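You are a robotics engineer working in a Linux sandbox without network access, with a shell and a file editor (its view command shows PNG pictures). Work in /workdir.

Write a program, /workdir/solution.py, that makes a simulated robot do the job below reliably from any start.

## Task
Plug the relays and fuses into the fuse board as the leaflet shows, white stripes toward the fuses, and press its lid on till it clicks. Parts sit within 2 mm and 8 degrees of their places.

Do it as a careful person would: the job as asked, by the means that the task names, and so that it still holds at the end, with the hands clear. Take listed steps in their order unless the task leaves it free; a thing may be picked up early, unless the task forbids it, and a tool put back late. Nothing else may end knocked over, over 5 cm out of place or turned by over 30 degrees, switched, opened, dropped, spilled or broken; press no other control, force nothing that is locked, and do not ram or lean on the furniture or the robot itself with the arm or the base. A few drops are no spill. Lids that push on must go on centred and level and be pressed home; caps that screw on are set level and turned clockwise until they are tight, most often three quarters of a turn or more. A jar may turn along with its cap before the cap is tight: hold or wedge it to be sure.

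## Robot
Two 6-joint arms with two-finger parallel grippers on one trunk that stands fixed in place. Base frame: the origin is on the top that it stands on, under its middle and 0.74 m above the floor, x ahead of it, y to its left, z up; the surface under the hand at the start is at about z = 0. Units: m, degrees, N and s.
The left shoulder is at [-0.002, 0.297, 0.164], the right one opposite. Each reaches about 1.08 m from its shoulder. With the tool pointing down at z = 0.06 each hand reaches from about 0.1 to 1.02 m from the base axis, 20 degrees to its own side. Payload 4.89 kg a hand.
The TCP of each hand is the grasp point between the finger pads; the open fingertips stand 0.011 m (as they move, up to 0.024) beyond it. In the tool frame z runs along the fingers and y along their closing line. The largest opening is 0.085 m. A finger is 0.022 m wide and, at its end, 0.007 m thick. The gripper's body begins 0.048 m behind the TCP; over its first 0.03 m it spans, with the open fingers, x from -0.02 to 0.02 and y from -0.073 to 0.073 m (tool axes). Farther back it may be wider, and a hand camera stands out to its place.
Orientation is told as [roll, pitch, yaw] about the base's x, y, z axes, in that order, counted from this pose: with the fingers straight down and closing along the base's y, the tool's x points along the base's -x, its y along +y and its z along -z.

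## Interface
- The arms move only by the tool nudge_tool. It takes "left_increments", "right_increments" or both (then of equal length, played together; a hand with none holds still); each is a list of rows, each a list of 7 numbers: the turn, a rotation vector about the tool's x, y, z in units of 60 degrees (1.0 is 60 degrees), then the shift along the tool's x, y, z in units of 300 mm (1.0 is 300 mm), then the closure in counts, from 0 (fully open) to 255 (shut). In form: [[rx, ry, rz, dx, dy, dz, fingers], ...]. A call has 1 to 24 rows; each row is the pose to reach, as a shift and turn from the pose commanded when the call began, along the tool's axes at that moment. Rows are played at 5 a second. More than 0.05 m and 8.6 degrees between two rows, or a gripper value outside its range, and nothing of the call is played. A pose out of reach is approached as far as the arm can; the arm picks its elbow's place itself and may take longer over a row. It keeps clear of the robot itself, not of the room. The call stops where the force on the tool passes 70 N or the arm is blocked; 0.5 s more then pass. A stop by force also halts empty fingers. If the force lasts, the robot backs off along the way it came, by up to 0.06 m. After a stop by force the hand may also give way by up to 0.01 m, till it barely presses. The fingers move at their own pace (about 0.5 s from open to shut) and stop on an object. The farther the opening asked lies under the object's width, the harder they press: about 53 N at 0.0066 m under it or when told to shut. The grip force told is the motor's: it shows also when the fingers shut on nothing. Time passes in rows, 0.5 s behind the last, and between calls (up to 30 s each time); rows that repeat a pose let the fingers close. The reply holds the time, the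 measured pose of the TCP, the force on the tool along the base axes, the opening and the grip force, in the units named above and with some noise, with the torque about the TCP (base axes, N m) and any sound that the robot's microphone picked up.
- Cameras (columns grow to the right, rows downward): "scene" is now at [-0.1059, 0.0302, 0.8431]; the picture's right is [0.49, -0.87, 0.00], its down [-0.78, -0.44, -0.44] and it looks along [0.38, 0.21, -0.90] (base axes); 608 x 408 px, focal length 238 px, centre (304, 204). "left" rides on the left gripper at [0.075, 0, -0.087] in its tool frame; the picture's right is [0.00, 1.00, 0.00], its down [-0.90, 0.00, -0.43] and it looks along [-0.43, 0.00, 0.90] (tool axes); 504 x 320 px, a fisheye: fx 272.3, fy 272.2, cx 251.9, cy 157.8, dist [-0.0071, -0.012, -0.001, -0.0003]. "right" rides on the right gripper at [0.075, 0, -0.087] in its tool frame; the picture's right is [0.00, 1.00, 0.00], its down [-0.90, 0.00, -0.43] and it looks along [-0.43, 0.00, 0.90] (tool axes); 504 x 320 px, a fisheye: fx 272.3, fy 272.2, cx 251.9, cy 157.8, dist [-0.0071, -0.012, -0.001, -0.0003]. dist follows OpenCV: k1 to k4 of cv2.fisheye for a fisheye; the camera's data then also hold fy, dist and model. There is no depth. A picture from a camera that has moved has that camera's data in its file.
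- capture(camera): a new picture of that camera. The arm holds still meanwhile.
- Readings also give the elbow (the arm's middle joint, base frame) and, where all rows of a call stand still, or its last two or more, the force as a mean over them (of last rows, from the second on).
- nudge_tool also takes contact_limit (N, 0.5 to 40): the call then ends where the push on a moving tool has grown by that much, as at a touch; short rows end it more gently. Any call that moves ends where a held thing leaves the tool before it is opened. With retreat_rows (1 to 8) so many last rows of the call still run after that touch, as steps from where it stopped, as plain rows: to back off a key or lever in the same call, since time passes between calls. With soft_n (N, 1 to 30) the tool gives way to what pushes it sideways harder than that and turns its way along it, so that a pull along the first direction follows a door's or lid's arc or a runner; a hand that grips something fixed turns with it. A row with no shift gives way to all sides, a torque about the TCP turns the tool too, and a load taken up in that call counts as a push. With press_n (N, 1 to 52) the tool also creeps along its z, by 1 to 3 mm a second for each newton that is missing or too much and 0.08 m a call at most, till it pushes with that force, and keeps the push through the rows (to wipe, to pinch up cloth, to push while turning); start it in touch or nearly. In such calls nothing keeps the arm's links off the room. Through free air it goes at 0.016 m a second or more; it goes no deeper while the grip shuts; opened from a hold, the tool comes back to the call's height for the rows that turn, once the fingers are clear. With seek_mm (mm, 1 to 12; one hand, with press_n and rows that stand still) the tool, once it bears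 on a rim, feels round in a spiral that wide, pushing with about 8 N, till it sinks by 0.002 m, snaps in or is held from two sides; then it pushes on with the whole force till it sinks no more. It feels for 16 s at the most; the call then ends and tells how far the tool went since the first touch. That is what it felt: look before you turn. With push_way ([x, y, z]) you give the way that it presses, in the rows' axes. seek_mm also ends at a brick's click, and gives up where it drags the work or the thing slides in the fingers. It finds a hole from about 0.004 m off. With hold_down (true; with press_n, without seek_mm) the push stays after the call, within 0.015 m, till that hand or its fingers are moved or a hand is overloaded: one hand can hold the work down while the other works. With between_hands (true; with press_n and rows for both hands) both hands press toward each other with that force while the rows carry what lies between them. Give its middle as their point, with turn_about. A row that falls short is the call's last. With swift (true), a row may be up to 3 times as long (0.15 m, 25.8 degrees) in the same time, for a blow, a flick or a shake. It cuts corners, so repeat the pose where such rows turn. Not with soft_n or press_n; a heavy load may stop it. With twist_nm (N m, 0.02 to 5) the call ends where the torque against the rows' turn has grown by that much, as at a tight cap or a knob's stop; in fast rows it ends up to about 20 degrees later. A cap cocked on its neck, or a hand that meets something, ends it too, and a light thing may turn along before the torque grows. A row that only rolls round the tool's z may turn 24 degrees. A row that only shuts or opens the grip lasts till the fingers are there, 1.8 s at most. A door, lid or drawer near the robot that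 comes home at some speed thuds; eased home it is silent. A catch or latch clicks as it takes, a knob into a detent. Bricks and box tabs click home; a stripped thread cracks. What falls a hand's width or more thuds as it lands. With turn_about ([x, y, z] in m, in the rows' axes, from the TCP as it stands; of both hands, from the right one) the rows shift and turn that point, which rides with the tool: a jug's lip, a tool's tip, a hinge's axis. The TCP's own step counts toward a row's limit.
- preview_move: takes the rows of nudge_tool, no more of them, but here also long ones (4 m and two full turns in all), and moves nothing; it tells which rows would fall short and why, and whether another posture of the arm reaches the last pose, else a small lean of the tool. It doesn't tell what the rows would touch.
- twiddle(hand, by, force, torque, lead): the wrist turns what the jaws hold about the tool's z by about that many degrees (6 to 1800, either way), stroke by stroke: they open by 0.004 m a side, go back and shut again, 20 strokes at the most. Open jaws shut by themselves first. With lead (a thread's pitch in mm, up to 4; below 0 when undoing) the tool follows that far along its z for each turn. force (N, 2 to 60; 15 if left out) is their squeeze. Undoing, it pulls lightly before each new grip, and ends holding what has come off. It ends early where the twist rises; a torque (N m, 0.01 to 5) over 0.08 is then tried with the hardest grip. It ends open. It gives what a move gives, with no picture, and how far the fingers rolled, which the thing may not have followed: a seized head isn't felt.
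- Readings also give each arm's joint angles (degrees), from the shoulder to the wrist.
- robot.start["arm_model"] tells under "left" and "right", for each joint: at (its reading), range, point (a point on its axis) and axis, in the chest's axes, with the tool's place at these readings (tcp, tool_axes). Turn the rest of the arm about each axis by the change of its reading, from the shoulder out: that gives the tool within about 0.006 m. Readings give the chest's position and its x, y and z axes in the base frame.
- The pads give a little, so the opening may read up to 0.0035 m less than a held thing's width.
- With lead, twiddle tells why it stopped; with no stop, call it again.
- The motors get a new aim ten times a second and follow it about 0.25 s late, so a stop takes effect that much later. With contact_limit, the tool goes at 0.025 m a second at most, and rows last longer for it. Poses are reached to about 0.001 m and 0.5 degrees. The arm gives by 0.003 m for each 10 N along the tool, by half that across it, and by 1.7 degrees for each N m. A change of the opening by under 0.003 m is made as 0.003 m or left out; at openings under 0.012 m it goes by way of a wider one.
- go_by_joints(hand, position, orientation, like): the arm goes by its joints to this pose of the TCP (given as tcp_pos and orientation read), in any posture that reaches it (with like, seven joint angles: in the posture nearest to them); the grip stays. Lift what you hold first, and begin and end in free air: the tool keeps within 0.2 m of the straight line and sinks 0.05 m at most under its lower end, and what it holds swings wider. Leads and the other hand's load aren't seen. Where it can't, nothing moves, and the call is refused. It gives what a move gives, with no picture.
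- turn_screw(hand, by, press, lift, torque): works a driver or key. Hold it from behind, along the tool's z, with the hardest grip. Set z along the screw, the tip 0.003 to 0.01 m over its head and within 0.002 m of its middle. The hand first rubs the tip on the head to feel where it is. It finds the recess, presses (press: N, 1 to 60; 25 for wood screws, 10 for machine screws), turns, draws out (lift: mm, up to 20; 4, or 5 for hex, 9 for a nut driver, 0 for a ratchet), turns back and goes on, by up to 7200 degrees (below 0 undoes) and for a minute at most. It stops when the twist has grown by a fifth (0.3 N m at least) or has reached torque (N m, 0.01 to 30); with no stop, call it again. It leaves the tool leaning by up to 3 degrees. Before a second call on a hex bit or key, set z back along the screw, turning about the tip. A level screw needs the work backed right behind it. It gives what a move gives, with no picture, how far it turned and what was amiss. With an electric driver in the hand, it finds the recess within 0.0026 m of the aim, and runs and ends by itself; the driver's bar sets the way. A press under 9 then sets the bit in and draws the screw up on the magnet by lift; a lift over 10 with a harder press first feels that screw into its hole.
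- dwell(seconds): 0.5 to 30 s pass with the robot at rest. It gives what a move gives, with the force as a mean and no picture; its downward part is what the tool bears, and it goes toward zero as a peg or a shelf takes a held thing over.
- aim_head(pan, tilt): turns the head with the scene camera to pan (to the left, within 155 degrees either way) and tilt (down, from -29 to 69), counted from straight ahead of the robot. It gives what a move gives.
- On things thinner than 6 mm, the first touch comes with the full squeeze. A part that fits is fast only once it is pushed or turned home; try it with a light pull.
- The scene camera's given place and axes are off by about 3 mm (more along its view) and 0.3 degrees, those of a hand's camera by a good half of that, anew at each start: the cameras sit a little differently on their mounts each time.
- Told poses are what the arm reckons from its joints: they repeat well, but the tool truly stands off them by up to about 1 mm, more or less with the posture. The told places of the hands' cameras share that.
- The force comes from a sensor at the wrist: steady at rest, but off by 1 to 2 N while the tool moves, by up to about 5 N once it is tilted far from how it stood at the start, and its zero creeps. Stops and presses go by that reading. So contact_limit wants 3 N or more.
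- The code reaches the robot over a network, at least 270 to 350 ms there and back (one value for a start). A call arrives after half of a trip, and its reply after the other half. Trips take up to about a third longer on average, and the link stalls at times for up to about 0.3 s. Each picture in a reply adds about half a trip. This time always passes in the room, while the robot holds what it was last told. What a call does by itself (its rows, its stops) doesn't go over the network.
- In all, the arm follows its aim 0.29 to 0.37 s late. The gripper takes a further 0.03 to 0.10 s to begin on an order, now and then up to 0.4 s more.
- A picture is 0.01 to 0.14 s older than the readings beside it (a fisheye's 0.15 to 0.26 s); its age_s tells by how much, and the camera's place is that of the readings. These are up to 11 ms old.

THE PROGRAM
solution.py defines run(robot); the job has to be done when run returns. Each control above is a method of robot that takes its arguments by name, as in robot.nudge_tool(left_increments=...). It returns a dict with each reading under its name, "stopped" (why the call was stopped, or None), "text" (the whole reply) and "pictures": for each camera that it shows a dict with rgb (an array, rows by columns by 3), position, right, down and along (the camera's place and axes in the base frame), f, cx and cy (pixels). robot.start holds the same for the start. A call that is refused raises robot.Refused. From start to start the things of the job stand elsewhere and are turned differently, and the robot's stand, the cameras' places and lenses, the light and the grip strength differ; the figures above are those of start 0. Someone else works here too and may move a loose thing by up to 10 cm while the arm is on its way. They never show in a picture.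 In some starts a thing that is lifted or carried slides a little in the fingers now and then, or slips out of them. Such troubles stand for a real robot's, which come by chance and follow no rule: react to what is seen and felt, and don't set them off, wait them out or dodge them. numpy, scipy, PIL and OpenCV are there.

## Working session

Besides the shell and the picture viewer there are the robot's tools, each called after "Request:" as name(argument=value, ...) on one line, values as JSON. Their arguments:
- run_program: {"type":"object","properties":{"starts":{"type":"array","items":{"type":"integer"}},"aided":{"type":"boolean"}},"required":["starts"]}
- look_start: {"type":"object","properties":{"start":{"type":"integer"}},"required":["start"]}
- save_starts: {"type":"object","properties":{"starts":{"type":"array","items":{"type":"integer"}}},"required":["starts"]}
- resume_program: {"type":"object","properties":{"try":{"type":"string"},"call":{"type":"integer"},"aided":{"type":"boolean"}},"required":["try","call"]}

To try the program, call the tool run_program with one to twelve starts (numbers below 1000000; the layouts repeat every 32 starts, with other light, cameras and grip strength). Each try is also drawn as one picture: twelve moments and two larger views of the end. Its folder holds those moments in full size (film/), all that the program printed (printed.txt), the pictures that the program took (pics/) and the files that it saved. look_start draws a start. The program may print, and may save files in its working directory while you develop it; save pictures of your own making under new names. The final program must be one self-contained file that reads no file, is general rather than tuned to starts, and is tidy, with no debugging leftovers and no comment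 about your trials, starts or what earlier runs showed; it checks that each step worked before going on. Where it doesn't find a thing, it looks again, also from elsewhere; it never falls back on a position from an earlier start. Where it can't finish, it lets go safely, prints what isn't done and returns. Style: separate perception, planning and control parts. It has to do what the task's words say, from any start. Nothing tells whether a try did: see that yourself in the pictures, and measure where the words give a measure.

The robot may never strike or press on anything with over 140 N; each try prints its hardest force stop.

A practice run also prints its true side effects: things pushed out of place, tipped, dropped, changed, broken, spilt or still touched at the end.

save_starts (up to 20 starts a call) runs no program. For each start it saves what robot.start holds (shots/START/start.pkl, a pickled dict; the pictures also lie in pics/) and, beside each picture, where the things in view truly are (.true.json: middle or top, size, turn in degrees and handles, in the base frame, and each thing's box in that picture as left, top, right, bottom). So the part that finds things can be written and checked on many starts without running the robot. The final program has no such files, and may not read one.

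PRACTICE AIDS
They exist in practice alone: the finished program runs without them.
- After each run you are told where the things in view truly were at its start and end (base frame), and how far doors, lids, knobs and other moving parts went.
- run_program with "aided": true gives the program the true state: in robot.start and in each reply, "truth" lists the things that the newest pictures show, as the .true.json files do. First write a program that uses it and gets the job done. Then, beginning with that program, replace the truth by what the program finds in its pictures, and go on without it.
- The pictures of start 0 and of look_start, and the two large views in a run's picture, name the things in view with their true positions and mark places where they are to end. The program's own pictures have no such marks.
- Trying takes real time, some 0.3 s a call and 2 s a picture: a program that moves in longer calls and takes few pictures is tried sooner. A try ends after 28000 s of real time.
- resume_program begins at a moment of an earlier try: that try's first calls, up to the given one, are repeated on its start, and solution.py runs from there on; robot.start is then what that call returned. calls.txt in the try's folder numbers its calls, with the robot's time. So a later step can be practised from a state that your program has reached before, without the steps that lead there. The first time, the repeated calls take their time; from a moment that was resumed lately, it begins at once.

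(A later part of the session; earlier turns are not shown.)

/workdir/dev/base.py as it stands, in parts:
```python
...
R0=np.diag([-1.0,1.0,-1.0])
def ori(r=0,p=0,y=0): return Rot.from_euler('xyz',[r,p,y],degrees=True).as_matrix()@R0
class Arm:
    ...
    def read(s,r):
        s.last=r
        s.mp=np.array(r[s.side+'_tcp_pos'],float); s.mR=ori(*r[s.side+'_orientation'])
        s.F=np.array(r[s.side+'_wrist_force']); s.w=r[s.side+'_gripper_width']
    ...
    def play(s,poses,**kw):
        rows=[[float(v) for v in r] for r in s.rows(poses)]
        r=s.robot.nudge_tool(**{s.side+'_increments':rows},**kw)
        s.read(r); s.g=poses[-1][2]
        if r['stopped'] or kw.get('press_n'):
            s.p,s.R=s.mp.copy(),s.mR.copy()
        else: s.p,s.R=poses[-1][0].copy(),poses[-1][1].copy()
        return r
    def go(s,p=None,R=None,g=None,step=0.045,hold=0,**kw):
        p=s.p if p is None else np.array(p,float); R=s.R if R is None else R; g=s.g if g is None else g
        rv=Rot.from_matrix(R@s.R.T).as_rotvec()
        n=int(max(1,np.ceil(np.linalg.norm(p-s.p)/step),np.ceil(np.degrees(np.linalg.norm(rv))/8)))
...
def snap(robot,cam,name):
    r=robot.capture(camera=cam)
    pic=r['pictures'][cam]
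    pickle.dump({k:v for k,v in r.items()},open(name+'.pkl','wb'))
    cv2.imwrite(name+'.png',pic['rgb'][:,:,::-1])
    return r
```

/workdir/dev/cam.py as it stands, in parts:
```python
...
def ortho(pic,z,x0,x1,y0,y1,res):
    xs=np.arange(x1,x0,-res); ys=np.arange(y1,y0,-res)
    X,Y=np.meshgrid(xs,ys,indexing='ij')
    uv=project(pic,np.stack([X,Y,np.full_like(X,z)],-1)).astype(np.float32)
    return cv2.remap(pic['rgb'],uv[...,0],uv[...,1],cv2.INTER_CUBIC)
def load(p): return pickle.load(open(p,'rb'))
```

View /workdir/tmp/a.png

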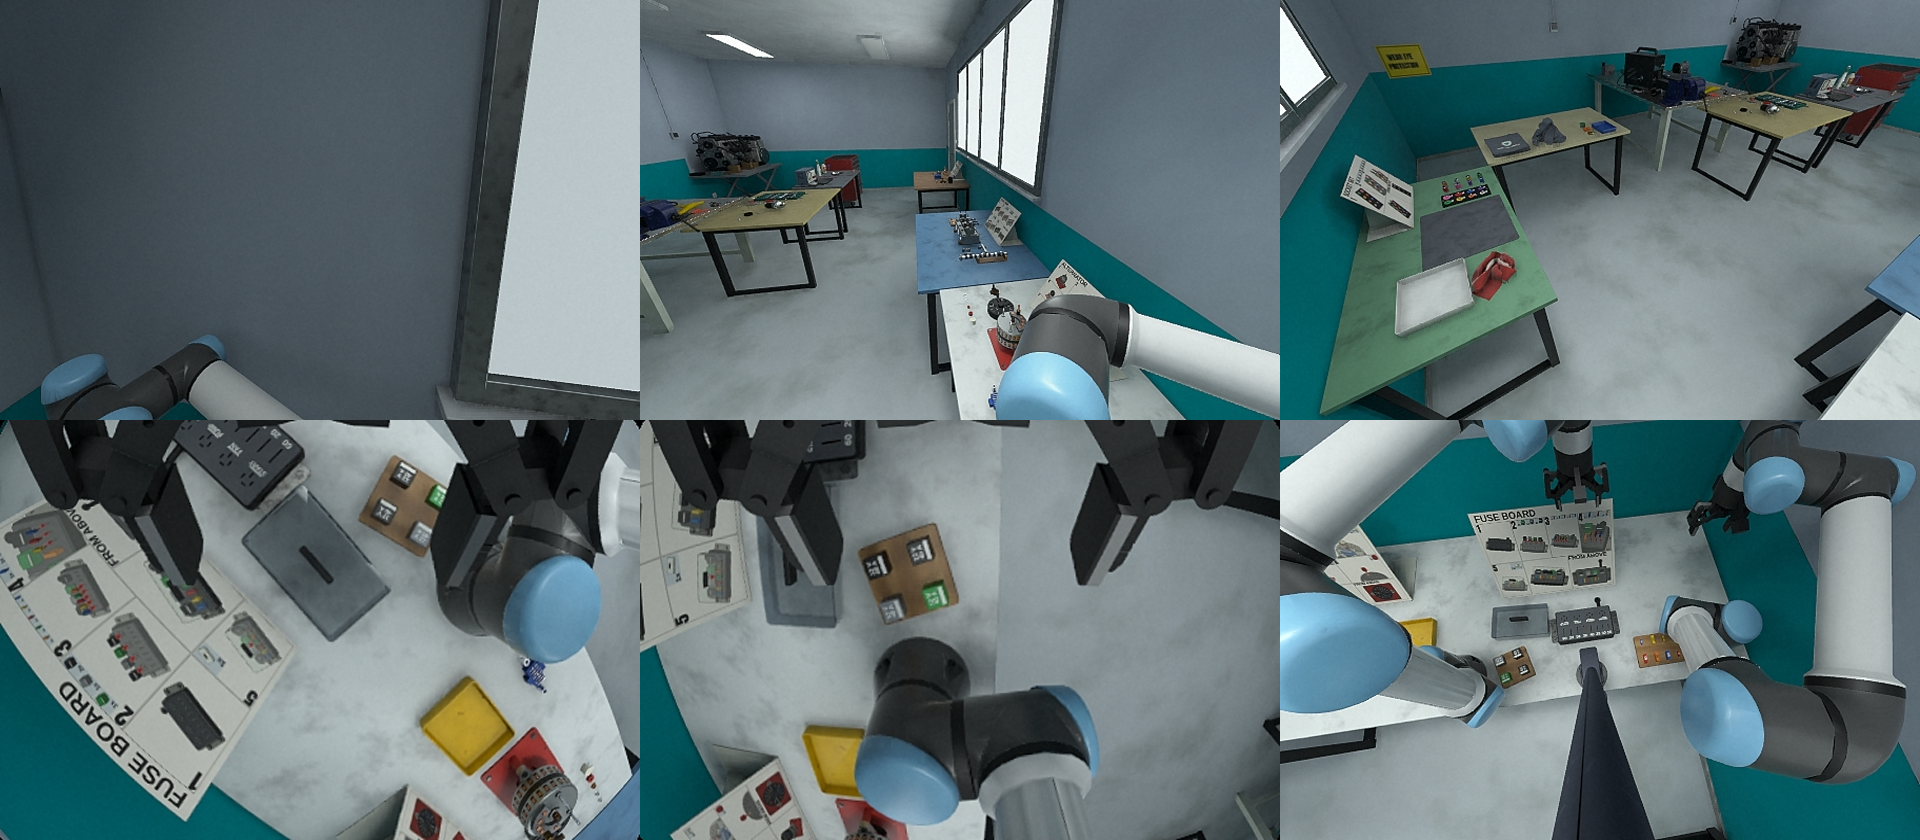

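```bash
cd /workdir; cat > dev/bo.py <<'E'
import sys; sys.path.insert(0,'dev')
from cam import *
a=load('runs/004_start1/board_hi.pkl')['pictures']['left']; b=load('runs/004_start1/board_lo.pkl')['pictures']['left']
best=[]
for z in np.arange(0.025,0.06,0.001):
    A=cv2.cvtColor(ortho(a,z,0.10,0.17,-0.09,0.09,0.0003),cv2.COLOR_RGB2GRAY).astype(np.float32);B=cv2.cvtColor(ortho(b,z,0.10,0.17,-0.09,0.09,0.0003),cv2.COLOR_RGB2GRAY).astype(np.float32)
    r=cv2.matchTemplate(A,B[15:-15,15:-15],cv2.TM_CCOEFF_NORMED); _,m,_,l=cv2.minMaxLoc(r); best.append((m,z,l))
print(sorted(best)[::-1][:5]); z=max(best)[1]
A=ortho(a,z,0.08,0.23,-0.12,0.12,0.0002);B=ortho(b,z,0.08,0.23,-0.12,0.12,0.0002)
cv2.imwrite('tmp/a.png',np.clip(np.vstack([A,B])[:,:,::-1]*1.5,0,255))
E
python3 dev/bo.py
```

```text
[(0.3494408428668976, np.float64(0.03300000000000001), (14, 0)), (0.34937772154808044, np.float64(0.031000000000000007), (14, 0)), (0.34933504462242126, np.float64(0.03400000000000001), (14, 0)), (0.34933167695999146, np.float64(0.03500000000000001), (14, 0)), (0.3493281602859497, np.float64(0.03200000000000001), (14, 0))][ WARN:0@3.241] global loadsave.cpp:1063 imwrite_ Unsupported depth image for selected encoder is fallbacked to CV_8U.
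```

View /workdir/tmp/a.png

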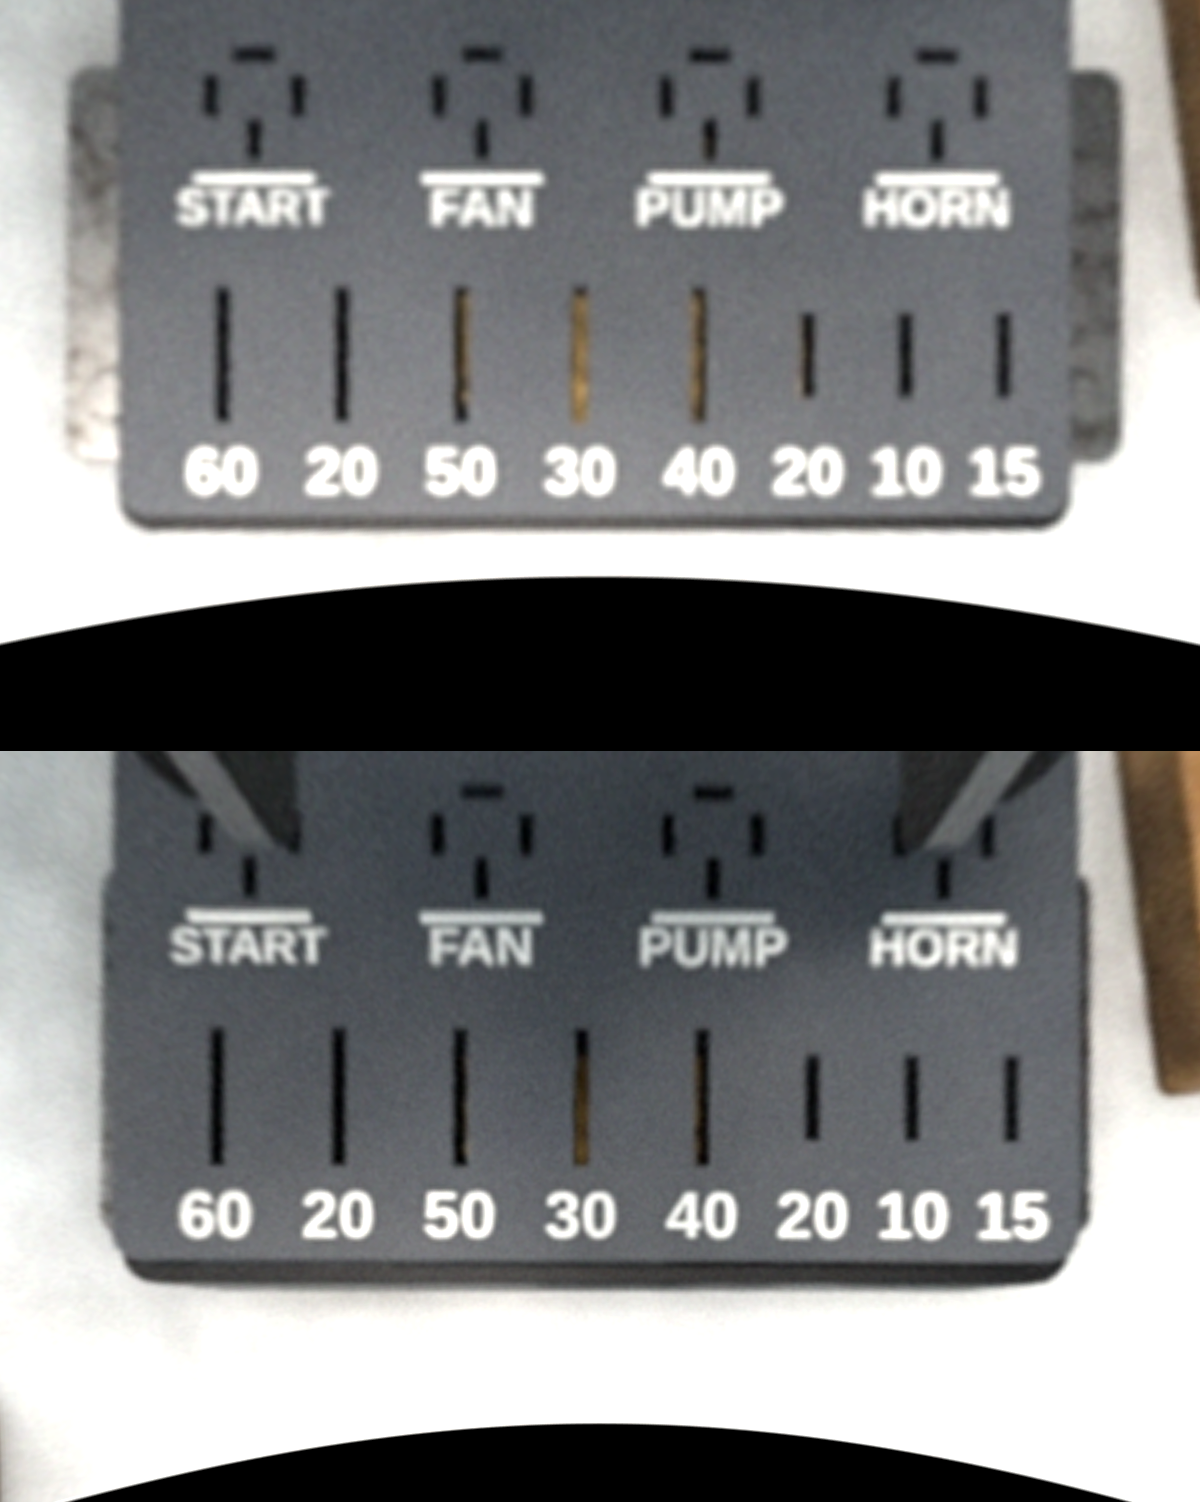

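```bash
cd /workdir; cat > dev/kin.py <<'E'
def turn(v): return cv2.Rodrigues(np.asarray(v,float))[0]
def turn_of(R): return Rot.from_matrix(R).as_rotvec()
class Chain:
    def __init__(s,start,side):
        m=start['arm_model'][side]; o=np.array(start['chest position']); A=np.array(start['chest axes']).T
        s.used=[i for i,a in enumerate(m['axis']) if np.any(a)]
        s.at=np.array(m['at'])[s.used]; s.range=np.array(m['range'])[s.used]
        s.point=np.array(m['point'])[s.used]@A.T+o; s.axis=np.array(m['axis'])[s.used]@A.T
        s.axis/=np.linalg.norm(s.axis,axis=1)[:,None]
        s.tcp=A@m['tcp']+o; s.R=Rot.from_matrix(A@np.array(m['tool_axes']).T).as_matrix()
    def fk(s,q):
        R,t=np.eye(3),np.zeros(3); P=[];Ax=[]
        for p,a,d in zip(s.point,s.axis,np.radians(q-s.at)):
            P.append(R@p+t); Ax.append(R@a); T=turn(a*d); t=t+R@(p-T@p); R=R@T
        return R@s.tcp+t,R@s.R,np.array(P),np.array(Ax)
    def ik(s,p,R,q):
        q=np.array(q,float)
        for _ in range(30):
            p0,R0_,P,A=s.fk(q); e=np.r_[p-p0,turn_of(R@R0_.T)]
            if np.abs(e).max()<2e-4: return q
            J=np.vstack([np.cross(A,p0-P).T,A.T]); d=np.degrees(np.linalg.solve(J.T@J+1e-5*np.eye(6),J.T@e))
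            q+=d*min(1,20/np.abs(d).max())
    def seven(s,q):
        o=np.zeros(7); o[s.used]=q; return [float(v) for v in o]
def rpy(R): return [float(v) for v in Rot.from_matrix(R@R0.T).as_euler('xyz',degrees=True)]
def short(r,side):
    t=r['text'].split('\n')
    i=[k for k,l in enumerate(t) if l.startswith('head pan')]
    print(r.get('time'),side,r.get(side+'_tcp_pos'),r.get(side+'_orientation'),'F',r.get(side+'_wrist_force'),'w',r.get(side+'_gripper_width'),r.get(side+'_finger_force'),'q',r.get(side+'_joint angles'),'|',' / '.join(t[i[0]+1:] if i else t))
def joints(A,q):
    C=Chain(A.robot.start,A.side); q=np.array(q,float); p,R,_,_=C.fk(q)
    r=A.robot.go_by_joints(hand=A.side,position=[float(v) for v in p],orientation=rpy(R),like=C.seven(q))
    A.read(r); A.p,A.R=(A.mp.copy(),A.mR.copy()) if r['stopped'] else (p,R); short(r,A.side); return r
def curq(A): return np.array(A.last[A.side+'_joint angles'])[[0,1,3,4,5,6]]
def down(j1,j2,j3,j6): return [j1,j2,j3,j2+j3,90,j6]
def park(A):
    q=curq(A)
    joints(A,down(45,0,50,45)); joints(A,down(90,-3,25,90))
E
cat > dev/e3.py <<'E'
def run(robot):
    L=Arm(robot,'left'); Rr=Arm(robot,'right')
    robot.aim_head(pan=0,tilt=69)
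    L.go(L.p*[1,1,0]+[0,0,0.42]); Rr.go(Rr.p*[1,1,0]+[0,0,0.42])
    park(Rr); park(L)
    snap(robot,'scene','parked')
    joints(L,down(45,0,50,45)); joints(L,down(40,0,90,40))
    r=L.go([0.22,0.2,0.35],ori(0,0,-135)); short(r,'left')
    r=L.go([0.12,0.12,0.33],ori(0,0,-135)@Rot.from_rotvec([0,np.radians(-40),0]).as_matrix()); short(r,'left')
    snap(robot,'left','mast1')
    r=L.go([0.0,0.15,0.35],ori(0,0,-90)@Rot.from_rotvec([0,np.radians(-50),0]).as_matrix()); short(r,'left')
    snap(robot,'left','mast2')
    r=L.go([0.0,0.15,0.2],ori(0,0,-90)@Rot.from_rotvec([0,np.radians(-35),0]).as_matrix()); short(r,'left')
    snap(robot,'left','mast3')
    r=L.go([0.15,0.15,0.25],ori(0,0,-60)); short(r,'left')
    r=L.go([0.2,0.0,0.15],ori(0,0,0)); short(r,'left')
    for y in (0,-90,-170):
      print('yaw',y)
      for py in (-0.1,-0.14,-0.18,-0.22,-0.26,-0.28,-0.30,-0.32):
        o=''
        for px in (-0.04,0.0,0.03,0.06,0.09,0.12,0.16):
            p=(px,py,0.035)
            rows=L.rows([(np.array([0.2,-0.2,0.12]),ori(0,0,y/2),200),(np.array([p[0],min(p[1],-0.2),0.12]),ori(0,0,y),200),(np.array([p[0],p[1],0.12]),ori(0,0,y),200),(np.array(p),ori(0,0,y),200)])
            r=robot.preview_move(left_increments=[[float(v) for v in q] for q in rows])
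            t=r['text']; o+=' %-22s'%('ok' if 'every row' in t else t[t.find('would',20)+6:t.find(';')][:22])
        print(py,o)
E
cat dev/base.py dev/kin.py dev/e3.py > solution.py
```

```text
(no output)
```

Request:
run_program(starts=[19], aided=true)

```text
start 19: the program crashed; ended at 5 s after 4 calls; force stops 0; side effects: none; picture: runs/006_start19/film.png
truly, at the start (base frame, m): large blue fuse middle [0.027, -0.258, 0.022], turned -90.0 degrees; large yellow fuse middle [0.087, -0.219, 0.022], turned -90.0 degrees; large red fuse middle [0.027, -0.182, 0.022], turned -90.0 degrees; large green fuse middle [0.087, -0.295, 0.022], turned -90.0 degrees; large orange fuse middle [0.027, -0.22, 0.022], turned -90.0 degrees; small yellow fuse middle [0.087, -0.257, 0.021], turned -90.0 degrees; small blue fuse middle [0.087, -0.181, 0.021], turned -90.0 degrees; black relay middle [0.049, 0.214, 0.026], turned -73.0 degrees; grey relay middle [0.089, 0.289, 0.026], turned -73.0 degrees; green relay middle [0.031, 0.271, 0.026], turned -73.0 degrees; black relay middle [0.106, 0.231, 0.026], turned -73.0 degrees; clear lid middle [0.222, 0.215, 0.032], turned -94.0 degrees; fuse board leaflet middle [0.427, 0.074, 0.133], turned -90.0 degrees; fuse block middle [0.057, -0.238, 0.009], turned -90.0 degrees
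truly, at the end (base frame, m): large blue fuse middle [0.027, -0.258, 0.022], turned -90.0 degrees; large yellow fuse middle [0.087, -0.219, 0.022], turned -90.0 degrees; large red fuse middle [0.027, -0.182, 0.022], turned -90.0 degrees; large green fuse middle [0.087, -0.295, 0.022], turned -90.0 degrees; large orange fuse middle [0.027, -0.22, 0.022], turned -90.0 degrees; small yellow fuse middle [0.087, -0.257, 0.021], turned -90.0 degrees; small blue fuse middle [0.087, -0.181, 0.021], turned -90.0 degrees; black relay middle [0.049, 0.214, 0.026], turned -73.0 degrees; grey relay middle [0.089, 0.289, 0.026], turned -73.0 degrees; green relay middle [0.031, 0.271, 0.026], turned -73.0 degrees; black relay middle [0.106, 0.231, 0.026], turned -73.0 degrees; clear lid middle [0.222, 0.215, 0.032], turned -94.0 degrees; fuse board leaflet middle [0.427, 0.074, 0.133], turned -90.0 degrees
Traceback (most recent call last):
  File "solution.py", line 82, in run
    park(Rr); park(L)
    ~~~~^^^^
  File "solution.py", line 77, in park
    joints(A,down(45,0,50,45)); joints(A,down(90,-3,25,90))
    ~~~~~~^^^^^^^^^^^^^^^^^^^^
  File "solution.py", line 71, in joints
    r=A.robot.go_by_joints(hand=A.side,position=[float(v) for v in p],orientation=rpy(R),like=C.seven(q))
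Refused: it found no way there; nothing moved
```

```bash
cd /workdir; python3 - <<'E'
s=open('dev/kin.py').read()
i=s.index('def joints('); j=s.index('def curq')
s=s[:i]+'''def joints(A,q):
    C=Chain(A.robot.start,A.side); q=np.array(q,float); q0=C.ik(A.p,A.R,curq(A)); n=1
    while True:
        ps=[C.fk(q0+(q-q0)*k/n)[:2] for k in range(n+1)]
        if all(np.linalg.norm(a[0]-b[0])<0.045 and np.linalg.norm(turn_of(a[1]@b[1].T))<np.radians(8) for a,b in zip(ps,ps[1:])): break
        n+=1+n//4
    ps=[(p,R,A.g) for p,R in ps[1:]]
    for i in range(0,len(ps),24):
        r=A.play(ps[i:i+24])
        if r['stopped']: break
    short(r,A.side); return r
'''+s[j:]
i=s.index('def park')
s=s[:i]+'''def park(A):
    q=curq(A)
    joints(A,down(q[0],0,25,q[0])); joints(A,down(90,0,25,90))
def unpark(A):
    joints(A,down(50,0,25,50)); joints(A,down(50,0,100,50))
'''
open('dev/kin.py','w').write(s)
s=open('dev/e3.py').read()
s=s.replace('park(Rr); park(L)','park(L); park(Rr)').replace('joints(L,down(45,0,50,45)); joints(L,down(40,0,90,40))','unpark(L)')
open('dev/e3.py','w').write(s)
E
cat dev/base.py dev/kin.py dev/e3.py > solution.py
```

```text
(no output)
```

Request:
run_program(starts=[19], aided=true)

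```text
start 19: the program ran to its end; ended at 112 s after 187 calls; force stops 0; side effects: none; picture: runs/007_start19/film.png
truly, at the start (base frame, m): large blue fuse middle [0.027, -0.258, 0.022], turned -90.0 degrees; large yellow fuse middle [0.087, -0.219, 0.022], turned -90.0 degrees; large red fuse middle [0.027, -0.182, 0.022], turned -90.0 degrees; large green fuse middle [0.087, -0.295, 0.022], turned -90.0 degrees; large orange fuse middle [0.027, -0.22, 0.022], turned -90.0 degrees; small yellow fuse middle [0.087, -0.257, 0.021], turned -90.0 degrees; small blue fuse middle [0.087, -0.181, 0.021], turned -90.0 degrees; black relay middle [0.049, 0.214, 0.026], turned -73.0 degrees; grey relay middle [0.089, 0.289, 0.026], turned -73.0 degrees; green relay middle [0.031, 0.271, 0.026], turned -73.0 degrees; black relay middle [0.106, 0.231, 0.026], turned -73.0 degrees; clear lid middle [0.222, 0.215, 0.032], turned -94.0 degrees; fuse board leaflet middle [0.427, 0.074, 0.133], turned -90.0 degrees; fuse block middle [0.057, -0.238, 0.009], turned -90.0 degrees
truly, at the end (base frame, m): large blue fuse middle [0.027, -0.258, 0.022], turned -90.0 degrees; large yellow fuse middle [0.087, -0.219, 0.022], turned -90.0 degrees; large red fuse middle [0.027, -0.182, 0.022], turned -90.0 degrees; large green fuse middle [0.087, -0.295, 0.022], turned -90.0 degrees; large orange fuse middle [0.027, -0.22, 0.022], turned -90.0 degrees; small blue fuse middle [0.087, -0.181, 0.021], turned -90.0 degrees; black relay middle [0.049, 0.214, 0.026], turned -73.0 degrees; grey relay middle [0.089, 0.289, 0.026], turned -73.0 degrees; green relay middle [0.031, 0.271, 0.026], turned -73.0 degrees; black relay middle [0.106, 0.231,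 0.026], turned -73.0 degrees; clear lid middle [0.222, 0.215, 0.032], turned -94.0 degrees; fuse block middle [0.057, -0.238, 0.009], turned -90.0 degrees; fuse board leaflet middle [0.427, 0.074, 0.133], turned -90.0 degrees; relay block middle [0.069, 0.251, 0.009], turned -73.0 degrees
dy  meet the robot's body  meet the robot's body  meet the robot's body  ok                     ok                     ok                    
-0.18  meet the robot's body  meet the robot's body  meet the robot's body  ok                     ok                     ok                     ok                    
-0.22  ok                     ok                     ok                     ok                     ok                     ok                     ok                    
-0.26  ok                     ok                     ok                     ok                     ok                     meet the robot's body  meet the other arm    
-0.28  ok                     ok                     ok                     ok                     ok                     meet the other arm     meet the other arm    
-0.3  ok                     ok                     meet the other arm     meet the other arm     meet the other arm     meet the other arm     meet the other arm    
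-0.32  ok                     meet the other arm     meet the other arm     meet the other arm     meet the other arm     meet the other arm     meet the other arm    
yaw -170
-0.1  meet the robot's body  meet the robot's body  meet the robot's body  meet the robot's body  ok                     ok                     ok                    
-0.14  meet the robot's body  meet the robot's body  meet the robot's body  meet the robot's body  ok                     ok                     ok                    
-0.18  meet the robot's body  meet the robot's body  meet the robot's body  ok                     ok                     ok                     ok                    
-0.22  ok                     ok                     ok                     ok                     ok                     ok                     ok                    
-0.26  ok                     ok                     ok                     ok                     ok                     meet the other arm     meet the other arm    
-0.28  ok                     ok                     ok                     meet the other arm     meet the other arm     meet the other arm     meet the robot's body 
-0.3  ok                     meet the other arm     meet the other arm     meet the other arm     meet the other arm     meet the robot's body  meet the robot's body 
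-0.32  meet the other arm     meet the other arm     meet the other arm     meet the other arm     meet the robot's body  meet the robot's body  meet the other arm
```

```bash
cd /workdir/runs/007_start19; cut -c1-250 printed.txt | sed "s/meet the robot's body */BODY  /g; s/meet the other arm */OTHER /g; s/ok  */ok    /g"; python3 -c "
import cv2,numpy as np
f=lambda n,fl=1:cv2.resize(cv2.imread(n+'.png')[::fl,::fl],(760,500),interpolation=cv2.INTER_CUBIC)
cv2.imwrite('/workdir/tmp/a.png',np.vstack([np.hstack([f('parked'),f('mast1',-1)]),np.hstack([f('mast2',-1),f('mast3',-1)])]))
"
```

```text
7.9 left [0.1772, 0.146, 0.7019] [0.0, -0.1, 0.2] F [0.3, 0.1, -0.6] w 0.0852 0.1 q [40.1, -0.1, 0.0, 25.2, 25.2, 90.0, 40.3] | 
10.2 left [-0.074, 0.1541, 0.7019] [0.1, -0.2, 0.2] F [0.2, 0.5, 0.1] w 0.0852 0.0 q [90.2, 0.1, 0.0, 24.9, 25.0, 90.2, 90.4] | 
13.5 right [0.3554, -0.3855, 0.7016] [0.0, -0.1, 0.1] F [-0.2, 0.2, -0.3] w 0.0852 0.0 q [-20.1, -0.2, 0.0, 25.5, 25.3, 90.0, -20.2] | 
17.4 right [-0.0741, -0.1544, 0.7021] [0.0, -0.2, 0.1] F [0.4, 0.3, 0.5] w 0.0852 0.0 q [90.2, 0.0, 0.0, 25.2, 25.1, 90.2, 90.1] | 
20.4 left [0.1283, 0.1297, 0.7019] [0.0, 0.2, 0.2] F [-0.6, -0.1, -0.2] w 0.0852 0.0 q [49.9, 0.1, 0.0, 25.0, 24.9, 89.8, 50.1] | 
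24.4 left [0.2704, -0.0386, 0.2796] [0.1, 0.1, 0.2] F [-0.1, -0.4, 0.2] w 0.0852 0.1 q [50.0, 0.1, 0.0, 99.8, 99.8, 90.0, 50.2] | 
29.0 left [0.2204, 0.1995, 0.3497] [-0.1, 0.0, -135.1] F [0.3, -0.3, -0.4] w 0.0852 0.0 q [24.6, -35.3, 0.0, 113.3, 78.0, 90.0, -110.5] | 
31.1 left [0.1207, 0.1199, 0.3306] [0.2, -39.7, -135.1] F [-0.2, 0.3, 0.6] w 0.0852 0.1 q [16.6, -38.4, 0.0, 120.1, 60.3, 55.8, -125.1] | 
33.8 left [0.0566, 0.1355, 0.3403] [1.2, -45.0, -111.9] F [-1.3, -0.2, 0.4] w 0.0852 0.0 q [-15.2, -65.8, 0.0, 121.1, 25.2, 54.8, -136.4] | 
36.6 left [0.0632, 0.1459, 0.191] [1.1, -30.1, -111.6] F [-1.4, -0.4, 0.2] w 0.0852 0.1 q [20.5, -66.6, 0.0, 146.9, 80.9, 59.8, -90.7] | 
39.4 left [0.2013, 0.0884, 0.2438] [3.2, 3.7, -81.0] F [-0.2, 0.7, 0.2] w 0.0852 0.1 q [48.4, -18.7, 0.0, 120.4, 100.3, 94.6, -32.6] | 
42.2 left [0.1985, -0.0617, 0.1321] [4.7, -0.9, -21.0] F [0.1, -0.1, 0.7] w 0.0852 0.0 q [60.5, 8.7, 0.0, 113.1, 119.6, 94.2, 39.7] | 
yaw 0
-0.1  BODY  BODY  BODY  BODY  ok    ok    ok    
-0.14  BODY  BODY  BODY  BODY  ok    ok    ok    
-0.18  BODY  BODY  BODY  ok    ok    ok    ok    
-0.22  ok    ok    ok    ok    ok    ok    ok    
-0.26  ok    ok    ok    ok    ok    OTHER OTHER 
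-0.28  ok    ok    ok    OTHER OTHER OTHER OTHER 
-0.3  ok    OTHER OTHER OTHER OTHER OTHER OTHER 
-0.32  OTHER OTHER OTHER OTHER OTHER OTHER OTHER 
yaw -90
-0.1  BODY  BODY  BODY  BODY  ok    ok    ok    
-0.14  BODY  BODY  BODY  BODY  ok    ok    ok    
-0.18  BODY  BODY  BODY  ok    ok    ok    ok    
-0.22  ok    ok    ok    ok    ok    ok    ok    
-0.26  ok    ok    ok    ok    ok    BODY  OTHER 
-0.28  ok    ok    ok    ok    ok    OTHER OTHER 
-0.3  ok    ok    OTHER OTHER OTHER OTHER OTHER 
-0.32  ok    OTHER OTHER OTHER OTHER OTHER OTHER 
yaw -170
-0.1  BODY  BODY  BODY  BODY  ok    ok    ok    
-0.14  BODY  BODY  BODY  BODY  ok    ok    ok    
-0.18  BODY  BODY  BODY  ok    ok    ok    ok    
-0.22  ok    ok    ok    ok    ok    ok    ok    
-0.26  ok    ok    ok    ok    ok    OTHER OTHER 
-0.28  ok    ok    ok    OTHER OTHER OTHER BODY  
-0.3  ok    OTHER OTHER OTHER OTHER BODY  BODY  
-0.32  OTHER OTHER OTHER OTHER BODY  BODY  OTHER 
```

View /workdir/tmp/a.png

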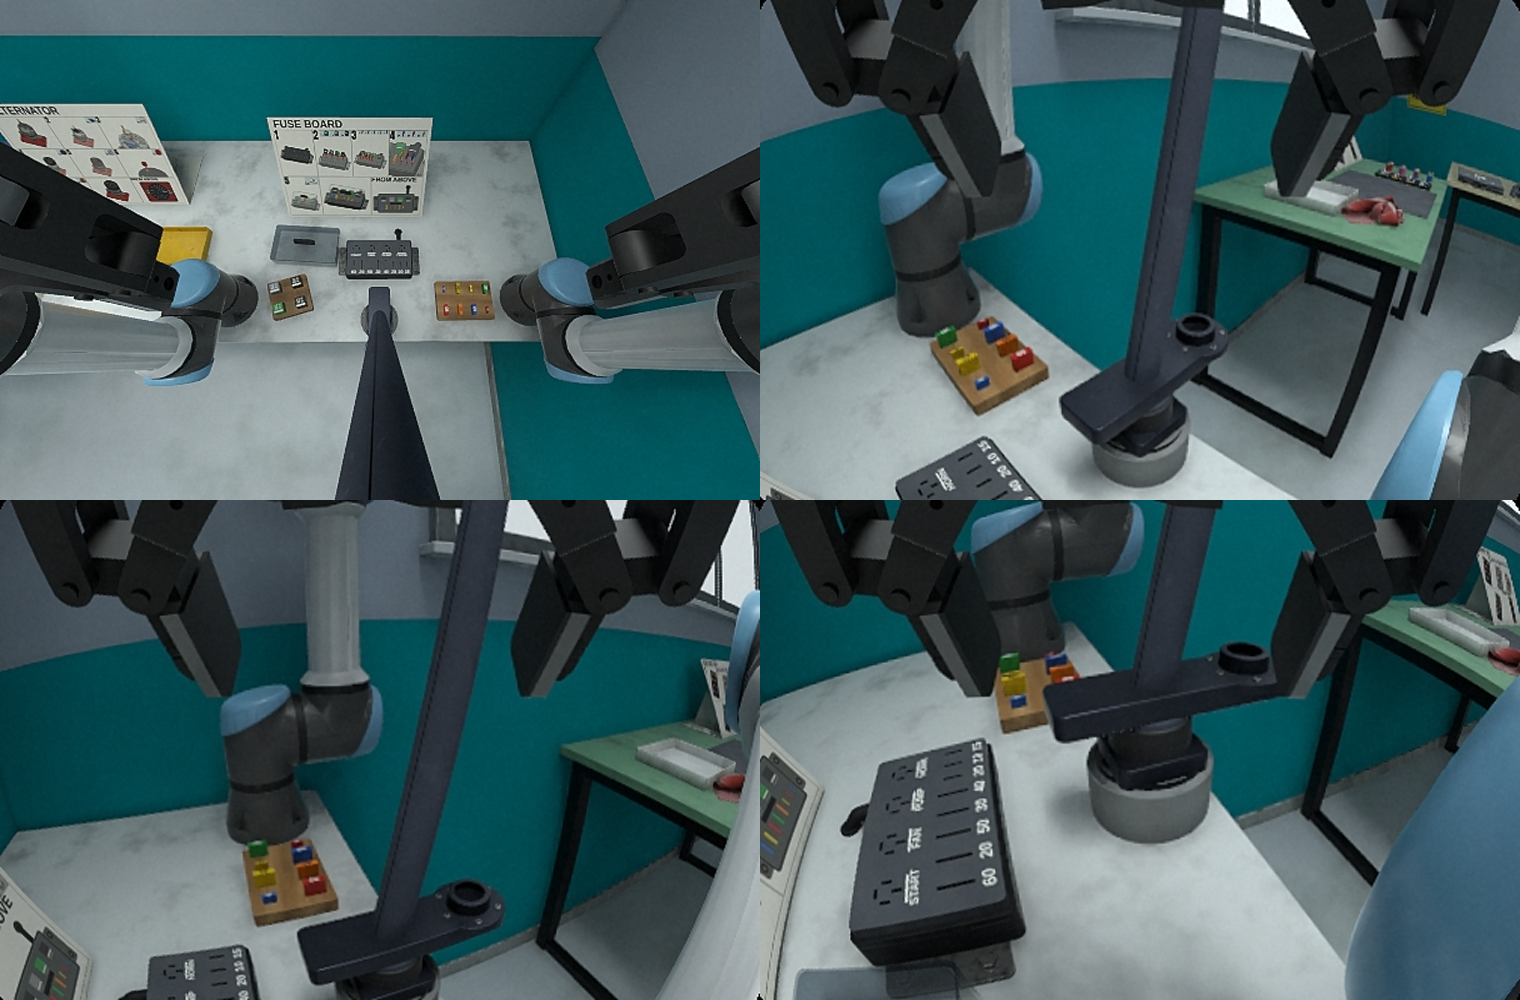

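```bash
cd /workdir; python3 - <<'E'
s=open('dev/base.py').read()
s=s.replace("""        else: s.p,s.R=poses[-1][0].copy(),poses[-1][1].copy()
""","""        else:
            s.p,s.R=poses[-1][0].copy(),poses[-1][1].copy()
            if 'short' in r['text'] or np.linalg.norm(s.p-s.mp)>0.01:
                print('FELL SHORT',s.p,s.mp,r['text'].split('head pan')[1]); s.p,s.R=s.mp.copy(),s.mR.copy()
""")
open('dev/base.py','w').write(s)
E
cat > dev/e4.py <<'E'
def truth(robot,cam='scene'):
    return robot.capture(camera=cam)['truth']
def W(w): return float(np.clip((0.085-w)/0.085*255,0,255))
def still(A,n=3): return A.go(hold=n-1)
def shot(A,name):
    still(A); r=snap(A.robot,A.side,name); short(r,A.side) if 0 else None
def trygrasp(A,t,name,dz,w):
    c=np.array(t['centre']); R=ori(0,0,t['yaw']+90); top=t['foot_top_z'][1]
    A.go([c[0],c[1],0.12],R,g=0); shot(A,name+'_a')
    A.go([c[0],c[1],top+0.035],R); shot(A,name+'_b')
    A.go(g=W(w+0.012),hold=3);  shot(A,name+'_c')
    r=A.go([c[0],c[1],top+dz],R,contact_limit=5); short(r,A.side); shot(A,name+'_d')
    r=A.go(g=255,hold=4); short(r,A.side); shot(A,name+'_e')
    for k in range(4):
        r=A.go(A.p+[0,0,0.004],hold=2); short(r,A.side)
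    A.go(A.p+[0,0,0.03]); shot(A,name+'_f')
    A.go([0.17,c[1]*0.3,0.12]); A.go([0.17,0.02,0.085],ori()); shot(A,name+'_g')
    A.go([0.17,c[1]*0.3,0.12]); A.go([c[0],c[1],0.12],R); A.go([c[0],c[1],top+dz+0.02],R,hold=2)
    r=A.go([c[0],c[1],top+dz],R,contact_limit=5); short(r,A.side)
    r=A.go(g=W(w+0.012),hold=4); short(r,A.side)
    A.go([c[0],c[1],0.12])
def boardviews(A,yaws):
    for i,(p,y) in enumerate([((0.2,0,0.17),0),((0.19,0,0.12),0),((0.18,0.04,0.075),0),((0.18,-0.04,0.075),0)]+[((0.18,0,0.12),y) for y in yaws]):
        A.go(p,ori(0,0,y),g=0); shot(A,'board_%s%d'%(A.side,i))
    A.go((0.2,0,0.15),ori(0,0,yaws[-1]/2)); A.go((0.2,0,0.15),ori(0,0,0))
    for g in (0,50,100,150,180,200,210,220,230,255):
        r=A.go(g=g,hold=4); print(g,r[A.side+'_gripper_width'],r[A.side+'_finger_force'])
        if g in(150,255): shot(A,'fing_%s%d'%(A.side,g))
    A.go(g=0)
def run(robot):
    L=Arm(robot,'left'); Rr=Arm(robot,'right')
    robot.aim_head(pan=0,tilt=69)
    L.go(L.p*[1,1,0]+[0,0,0.42]); Rr.go(Rr.p*[1,1,0]+[0,0,0.42])
    park(L); park(Rr)
    T=snap(robot,'scene','parked')['truth']; T={t['name']:t for t in T}; print(list(T))
    unpark(L)
    boardviews(L,[60,-60,-120,-175])
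    b=T['fuse block']; L.go([b['centre'][0],b['centre'][1],0.15],ori(0,0,b['yaw']+90)); shot(L,'fblock')
    T.update({t['name']:t for t in truth(robot,'left')})
    trygrasp(L,T['large orange fuse'],'lo',-0.001,0.009)
    trygrasp(L,T['small yellow fuse'],'sy',0.003,0.005)
    L.go([0.25,-0.03,0.28],ori()); park(L); unpark(Rr)
    boardviews(Rr,[-60,60,120,175])
    b=T['relay block']; Rr.go([0.15,0.15,0.15]); Rr.go([b['centre'][0],b['centre'][1],0.15],ori(0,0,b['yaw']+90)); shot(Rr,'rblock')
    trygrasp(Rr,T['grey relay'],'gr',-0.001,0.028)
    b=T['clear lid']; Rr.go([b['centre'][0],b['centre'][1],0.15],ori(0,0,b['yaw']+90),g=0); shot(Rr,'lid0')
    Rr.go([b['centre'][0],b['centre'][1],0.15],ori(0,0,b['yaw']+180)); shot(Rr,'lid1')
    Rr.go([b['centre'][0],b['centre'][1],0.10]); shot(Rr,'lid2')
E
cat dev/base.py dev/kin.py dev/e4.py > solution.py
```

```text
(no output)
```

Request:
run_program(starts=[1], aided=true)

```text
start 1: the program crashed; ended at 90 s after 51 calls; force stops 0; side effects: none; picture: runs/008_start1/film.png
truly, at the start (base frame, m): large blue fuse middle [0.207, -0.232, 0.022], turned -83.0 degrees; large yellow fuse middle [0.262, -0.187, 0.022], turned -83.0 degrees; large red fuse middle [0.198, -0.157, 0.022], turned -83.0 degrees; large green fuse middle [0.271, -0.262, 0.022], turned -83.0 degrees; large orange fuse middle [0.202, -0.194, 0.022], turned -83.0 degrees; small yellow fuse middle [0.267, -0.225, 0.021], turned -83.0 degrees; small red fuse middle [0.212, -0.27, 0.021], turned -83.0 degrees; small blue fuse middle [0.257, -0.149, 0.021], turned -83.0 degrees; black relay middle [0.01, 0.169, 0.026], turned -87.0 degrees; grey relay middle [0.067, 0.232, 0.026], turned -87.0 degrees; green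 relay middle [0.007, 0.229, 0.026], turned -87.0 degrees; black relay middle [0.07, 0.172, 0.026], turned -87.0 degrees; clear lid middle [0.212, 0.261, 0.032], turned -68.0 degrees; fuse board leaflet middle [0.463, -0.025, 0.133], turned -103.0 degrees; fuse block middle [0.235, -0.209, 0.009], turned -83.0 degrees
truly, at the end (base frame, m): large blue fuse middle [0.207, -0.232, 0.022], turned -83.0 degrees; large yellow fuse middle [0.262, -0.187, 0.022], turned -83.0 degrees; large red fuse middle [0.198, -0.157, 0.022], turned -83.0 degrees; large green fuse middle [0.271, -0.262, 0.022], turned -83.0 degrees; large orange fuse middle [0.202, -0.194, 0.022], turned -83.0 degrees; small yellow fuse middle [0.267, -0.225, 0.021], turned -83.0 degrees; small red fuse middle [0.212, -0.27, 0.021], turned -83.0 degrees; small blue fuse middle [0.257, -0.149, 0.021], turned -83.0 degrees; black relay middle [0.01, 0.169, 0.026], turned -87.0 degrees; grey relay middle [0.067, 0.232, 0.026], turned -87.0 degrees; green relay middle [0.007, 0.229, 0.026], turned -87.0 degrees; black relay middle [0.07, 0.172, 0.026], turned -87.0 degrees; clear lid middle [0.212, 0.261, 0.032], turned -68.0 degrees; fuse block middle [0.235, -0.209, 0.009], turned -83.0 degrees; fuse board leaflet middle [0.463, -0.025, 0.133], turned -103.0 degrees; relay block middle [0.039, 0.2, 0.009], turned -87.0 degrees
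7.9 left [0.2734, 0.2129, 0.7022] [-0.1, -0.2, 0.0] F [-0.3, 0.2, 0.3] w 0.0853 0.1 q [17.3, -0.3, 0.0, 25.4, 25.3, 90.0, 17.4] | 
11.0 left [-0.0745, 0.1545, 0.7019] [0.0, -0.2, 0.0] F [-0.4, 0.1, 0.3] w 0.0853 0.0 q [90.3, -0.1, 0.0, 25.2, 25.2, 90.2, 90.3] | 
14.2 right [0.3475, -0.3446, 0.7023] [0.1, -0.1, 0.0] F [0.3, -0.4, 0.0] w 0.0853 0.0 q [-12.2, -0.2, 0.0, 25.3, 25.2, 89.9, -12.2] | 
18.0 right [-0.0742, -0.1541, 0.7026] [0.0, -0.2, 0.0] F [-0.4, 0.4, -0.2] w 0.0853 0.0 q [90.2, 0.2, 0.0, 24.7, 24.9, 90.2, 90.2] | 
['large blue fuse', 'large yellow fuse', 'large red fuse', 'large green fuse', 'large orange fuse', 'small yellow fuse', 'small red fuse', 'small blue fuse', 'black relay', 'grey relay', 'green relay', 'clear lid']
20.6 left [0.1276, 0.1299, 0.7016] [-0.1, 0.2, 0.0] F [-0.8, -0.1, 0.0] w 0.0853 0.1 q [50.0, -0.1, 0.0, 25.2, 25.1, 89.8, 50.0] | 
24.3 left [0.2689, -0.0385, 0.2789] [0.0, 0.0, 0.0] F [-0.7, -0.4, 0.4] w 0.0853 0.0 q [50.1, -0.1, 0.0, 100.0, 100.0, 90.0, 50.1] | 
0 0.0853 0.1
50 0.0684 0.1
100 0.0524 0.0
150 0.0352 0.0
180 0.0252 0.1
200 0.0184 0.0
210 0.0152 0.1
220 0.0112 0.0
230 0.0084 0.1
255 0.0 48.0
Traceback (most recent call last):
  File "solution.py", line 127, in run
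    b=T['fuse block']; L.go([b['centre'][0],b['centre'][1],0.15],ori(0,0,b['yaw']+90)); shot(L,'fblock')
      ~^^^^^^^^^^^^^^
KeyError: 'fuse block'
```

```bash
cd /workdir; python3 - <<'E'
s=open('dev/e4.py').read()
i=s.index('def run(')
s=s[:i]+'''def run(robot):
    L=Arm(robot,'left'); Rr=Arm(robot,'right')
    T=snap(robot,'scene','sc')['truth']; T={t['name']:t for t in T}; print(list(T))
    T['fuse block']=dict(centre=[0.235,-0.209],yaw=-83); T['relay block']=dict(centre=[0.039,0.2],yaw=-87)
    b=T['fuse block']; L.go([b['centre'][0],b['centre'][1],0.15],ori(0,0,b['yaw']+90)); shot(L,'fblock')
    T.update({t['name']:t for t in truth(robot,'left')})
    trygrasp(L,T['large orange fuse'],'lo',-0.001,0.009)
    trygrasp(L,T['small yellow fuse'],'sy',0.003,0.005)
    L.go([0.25,-0.03,0.28],ori()); park(L); unpark(Rr)
    T.update({t['name']:t for t in truth(robot,'scene')})
    boardviews(Rr,[-60,60,120,175])
    b=T['relay block']; Rr.go([0.15,0.15,0.15]); Rr.go([b['centre'][0],b['centre'][1],0.15],ori(0,0,b['yaw']+90)); shot(Rr,'rblock')
    T.update({t['name']:t for t in truth(robot,'right')})
    trygrasp(Rr,T['grey relay'],'gr',-0.001,0.028)
    b=dict(centre=[0.212,0.261],yaw=-68); Rr.go([b['centre'][0],b['centre'][1],0.15],ori(0,0,b['yaw']+90),g=0); shot(Rr,'lid0')
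    Rr.go([b['centre'][0],b['centre'][1],0.15],ori(0,0,b['yaw']+180)); shot(Rr,'lid1')
    Rr.go([b['centre'][0],b['centre'][1],0.10]); shot(Rr,'lid2')
'''
open('dev/e4b.py','w').write(s)
E
cat dev/base.py dev/kin.py dev/e4b.py > solution.py
```

```text
(no output)
```

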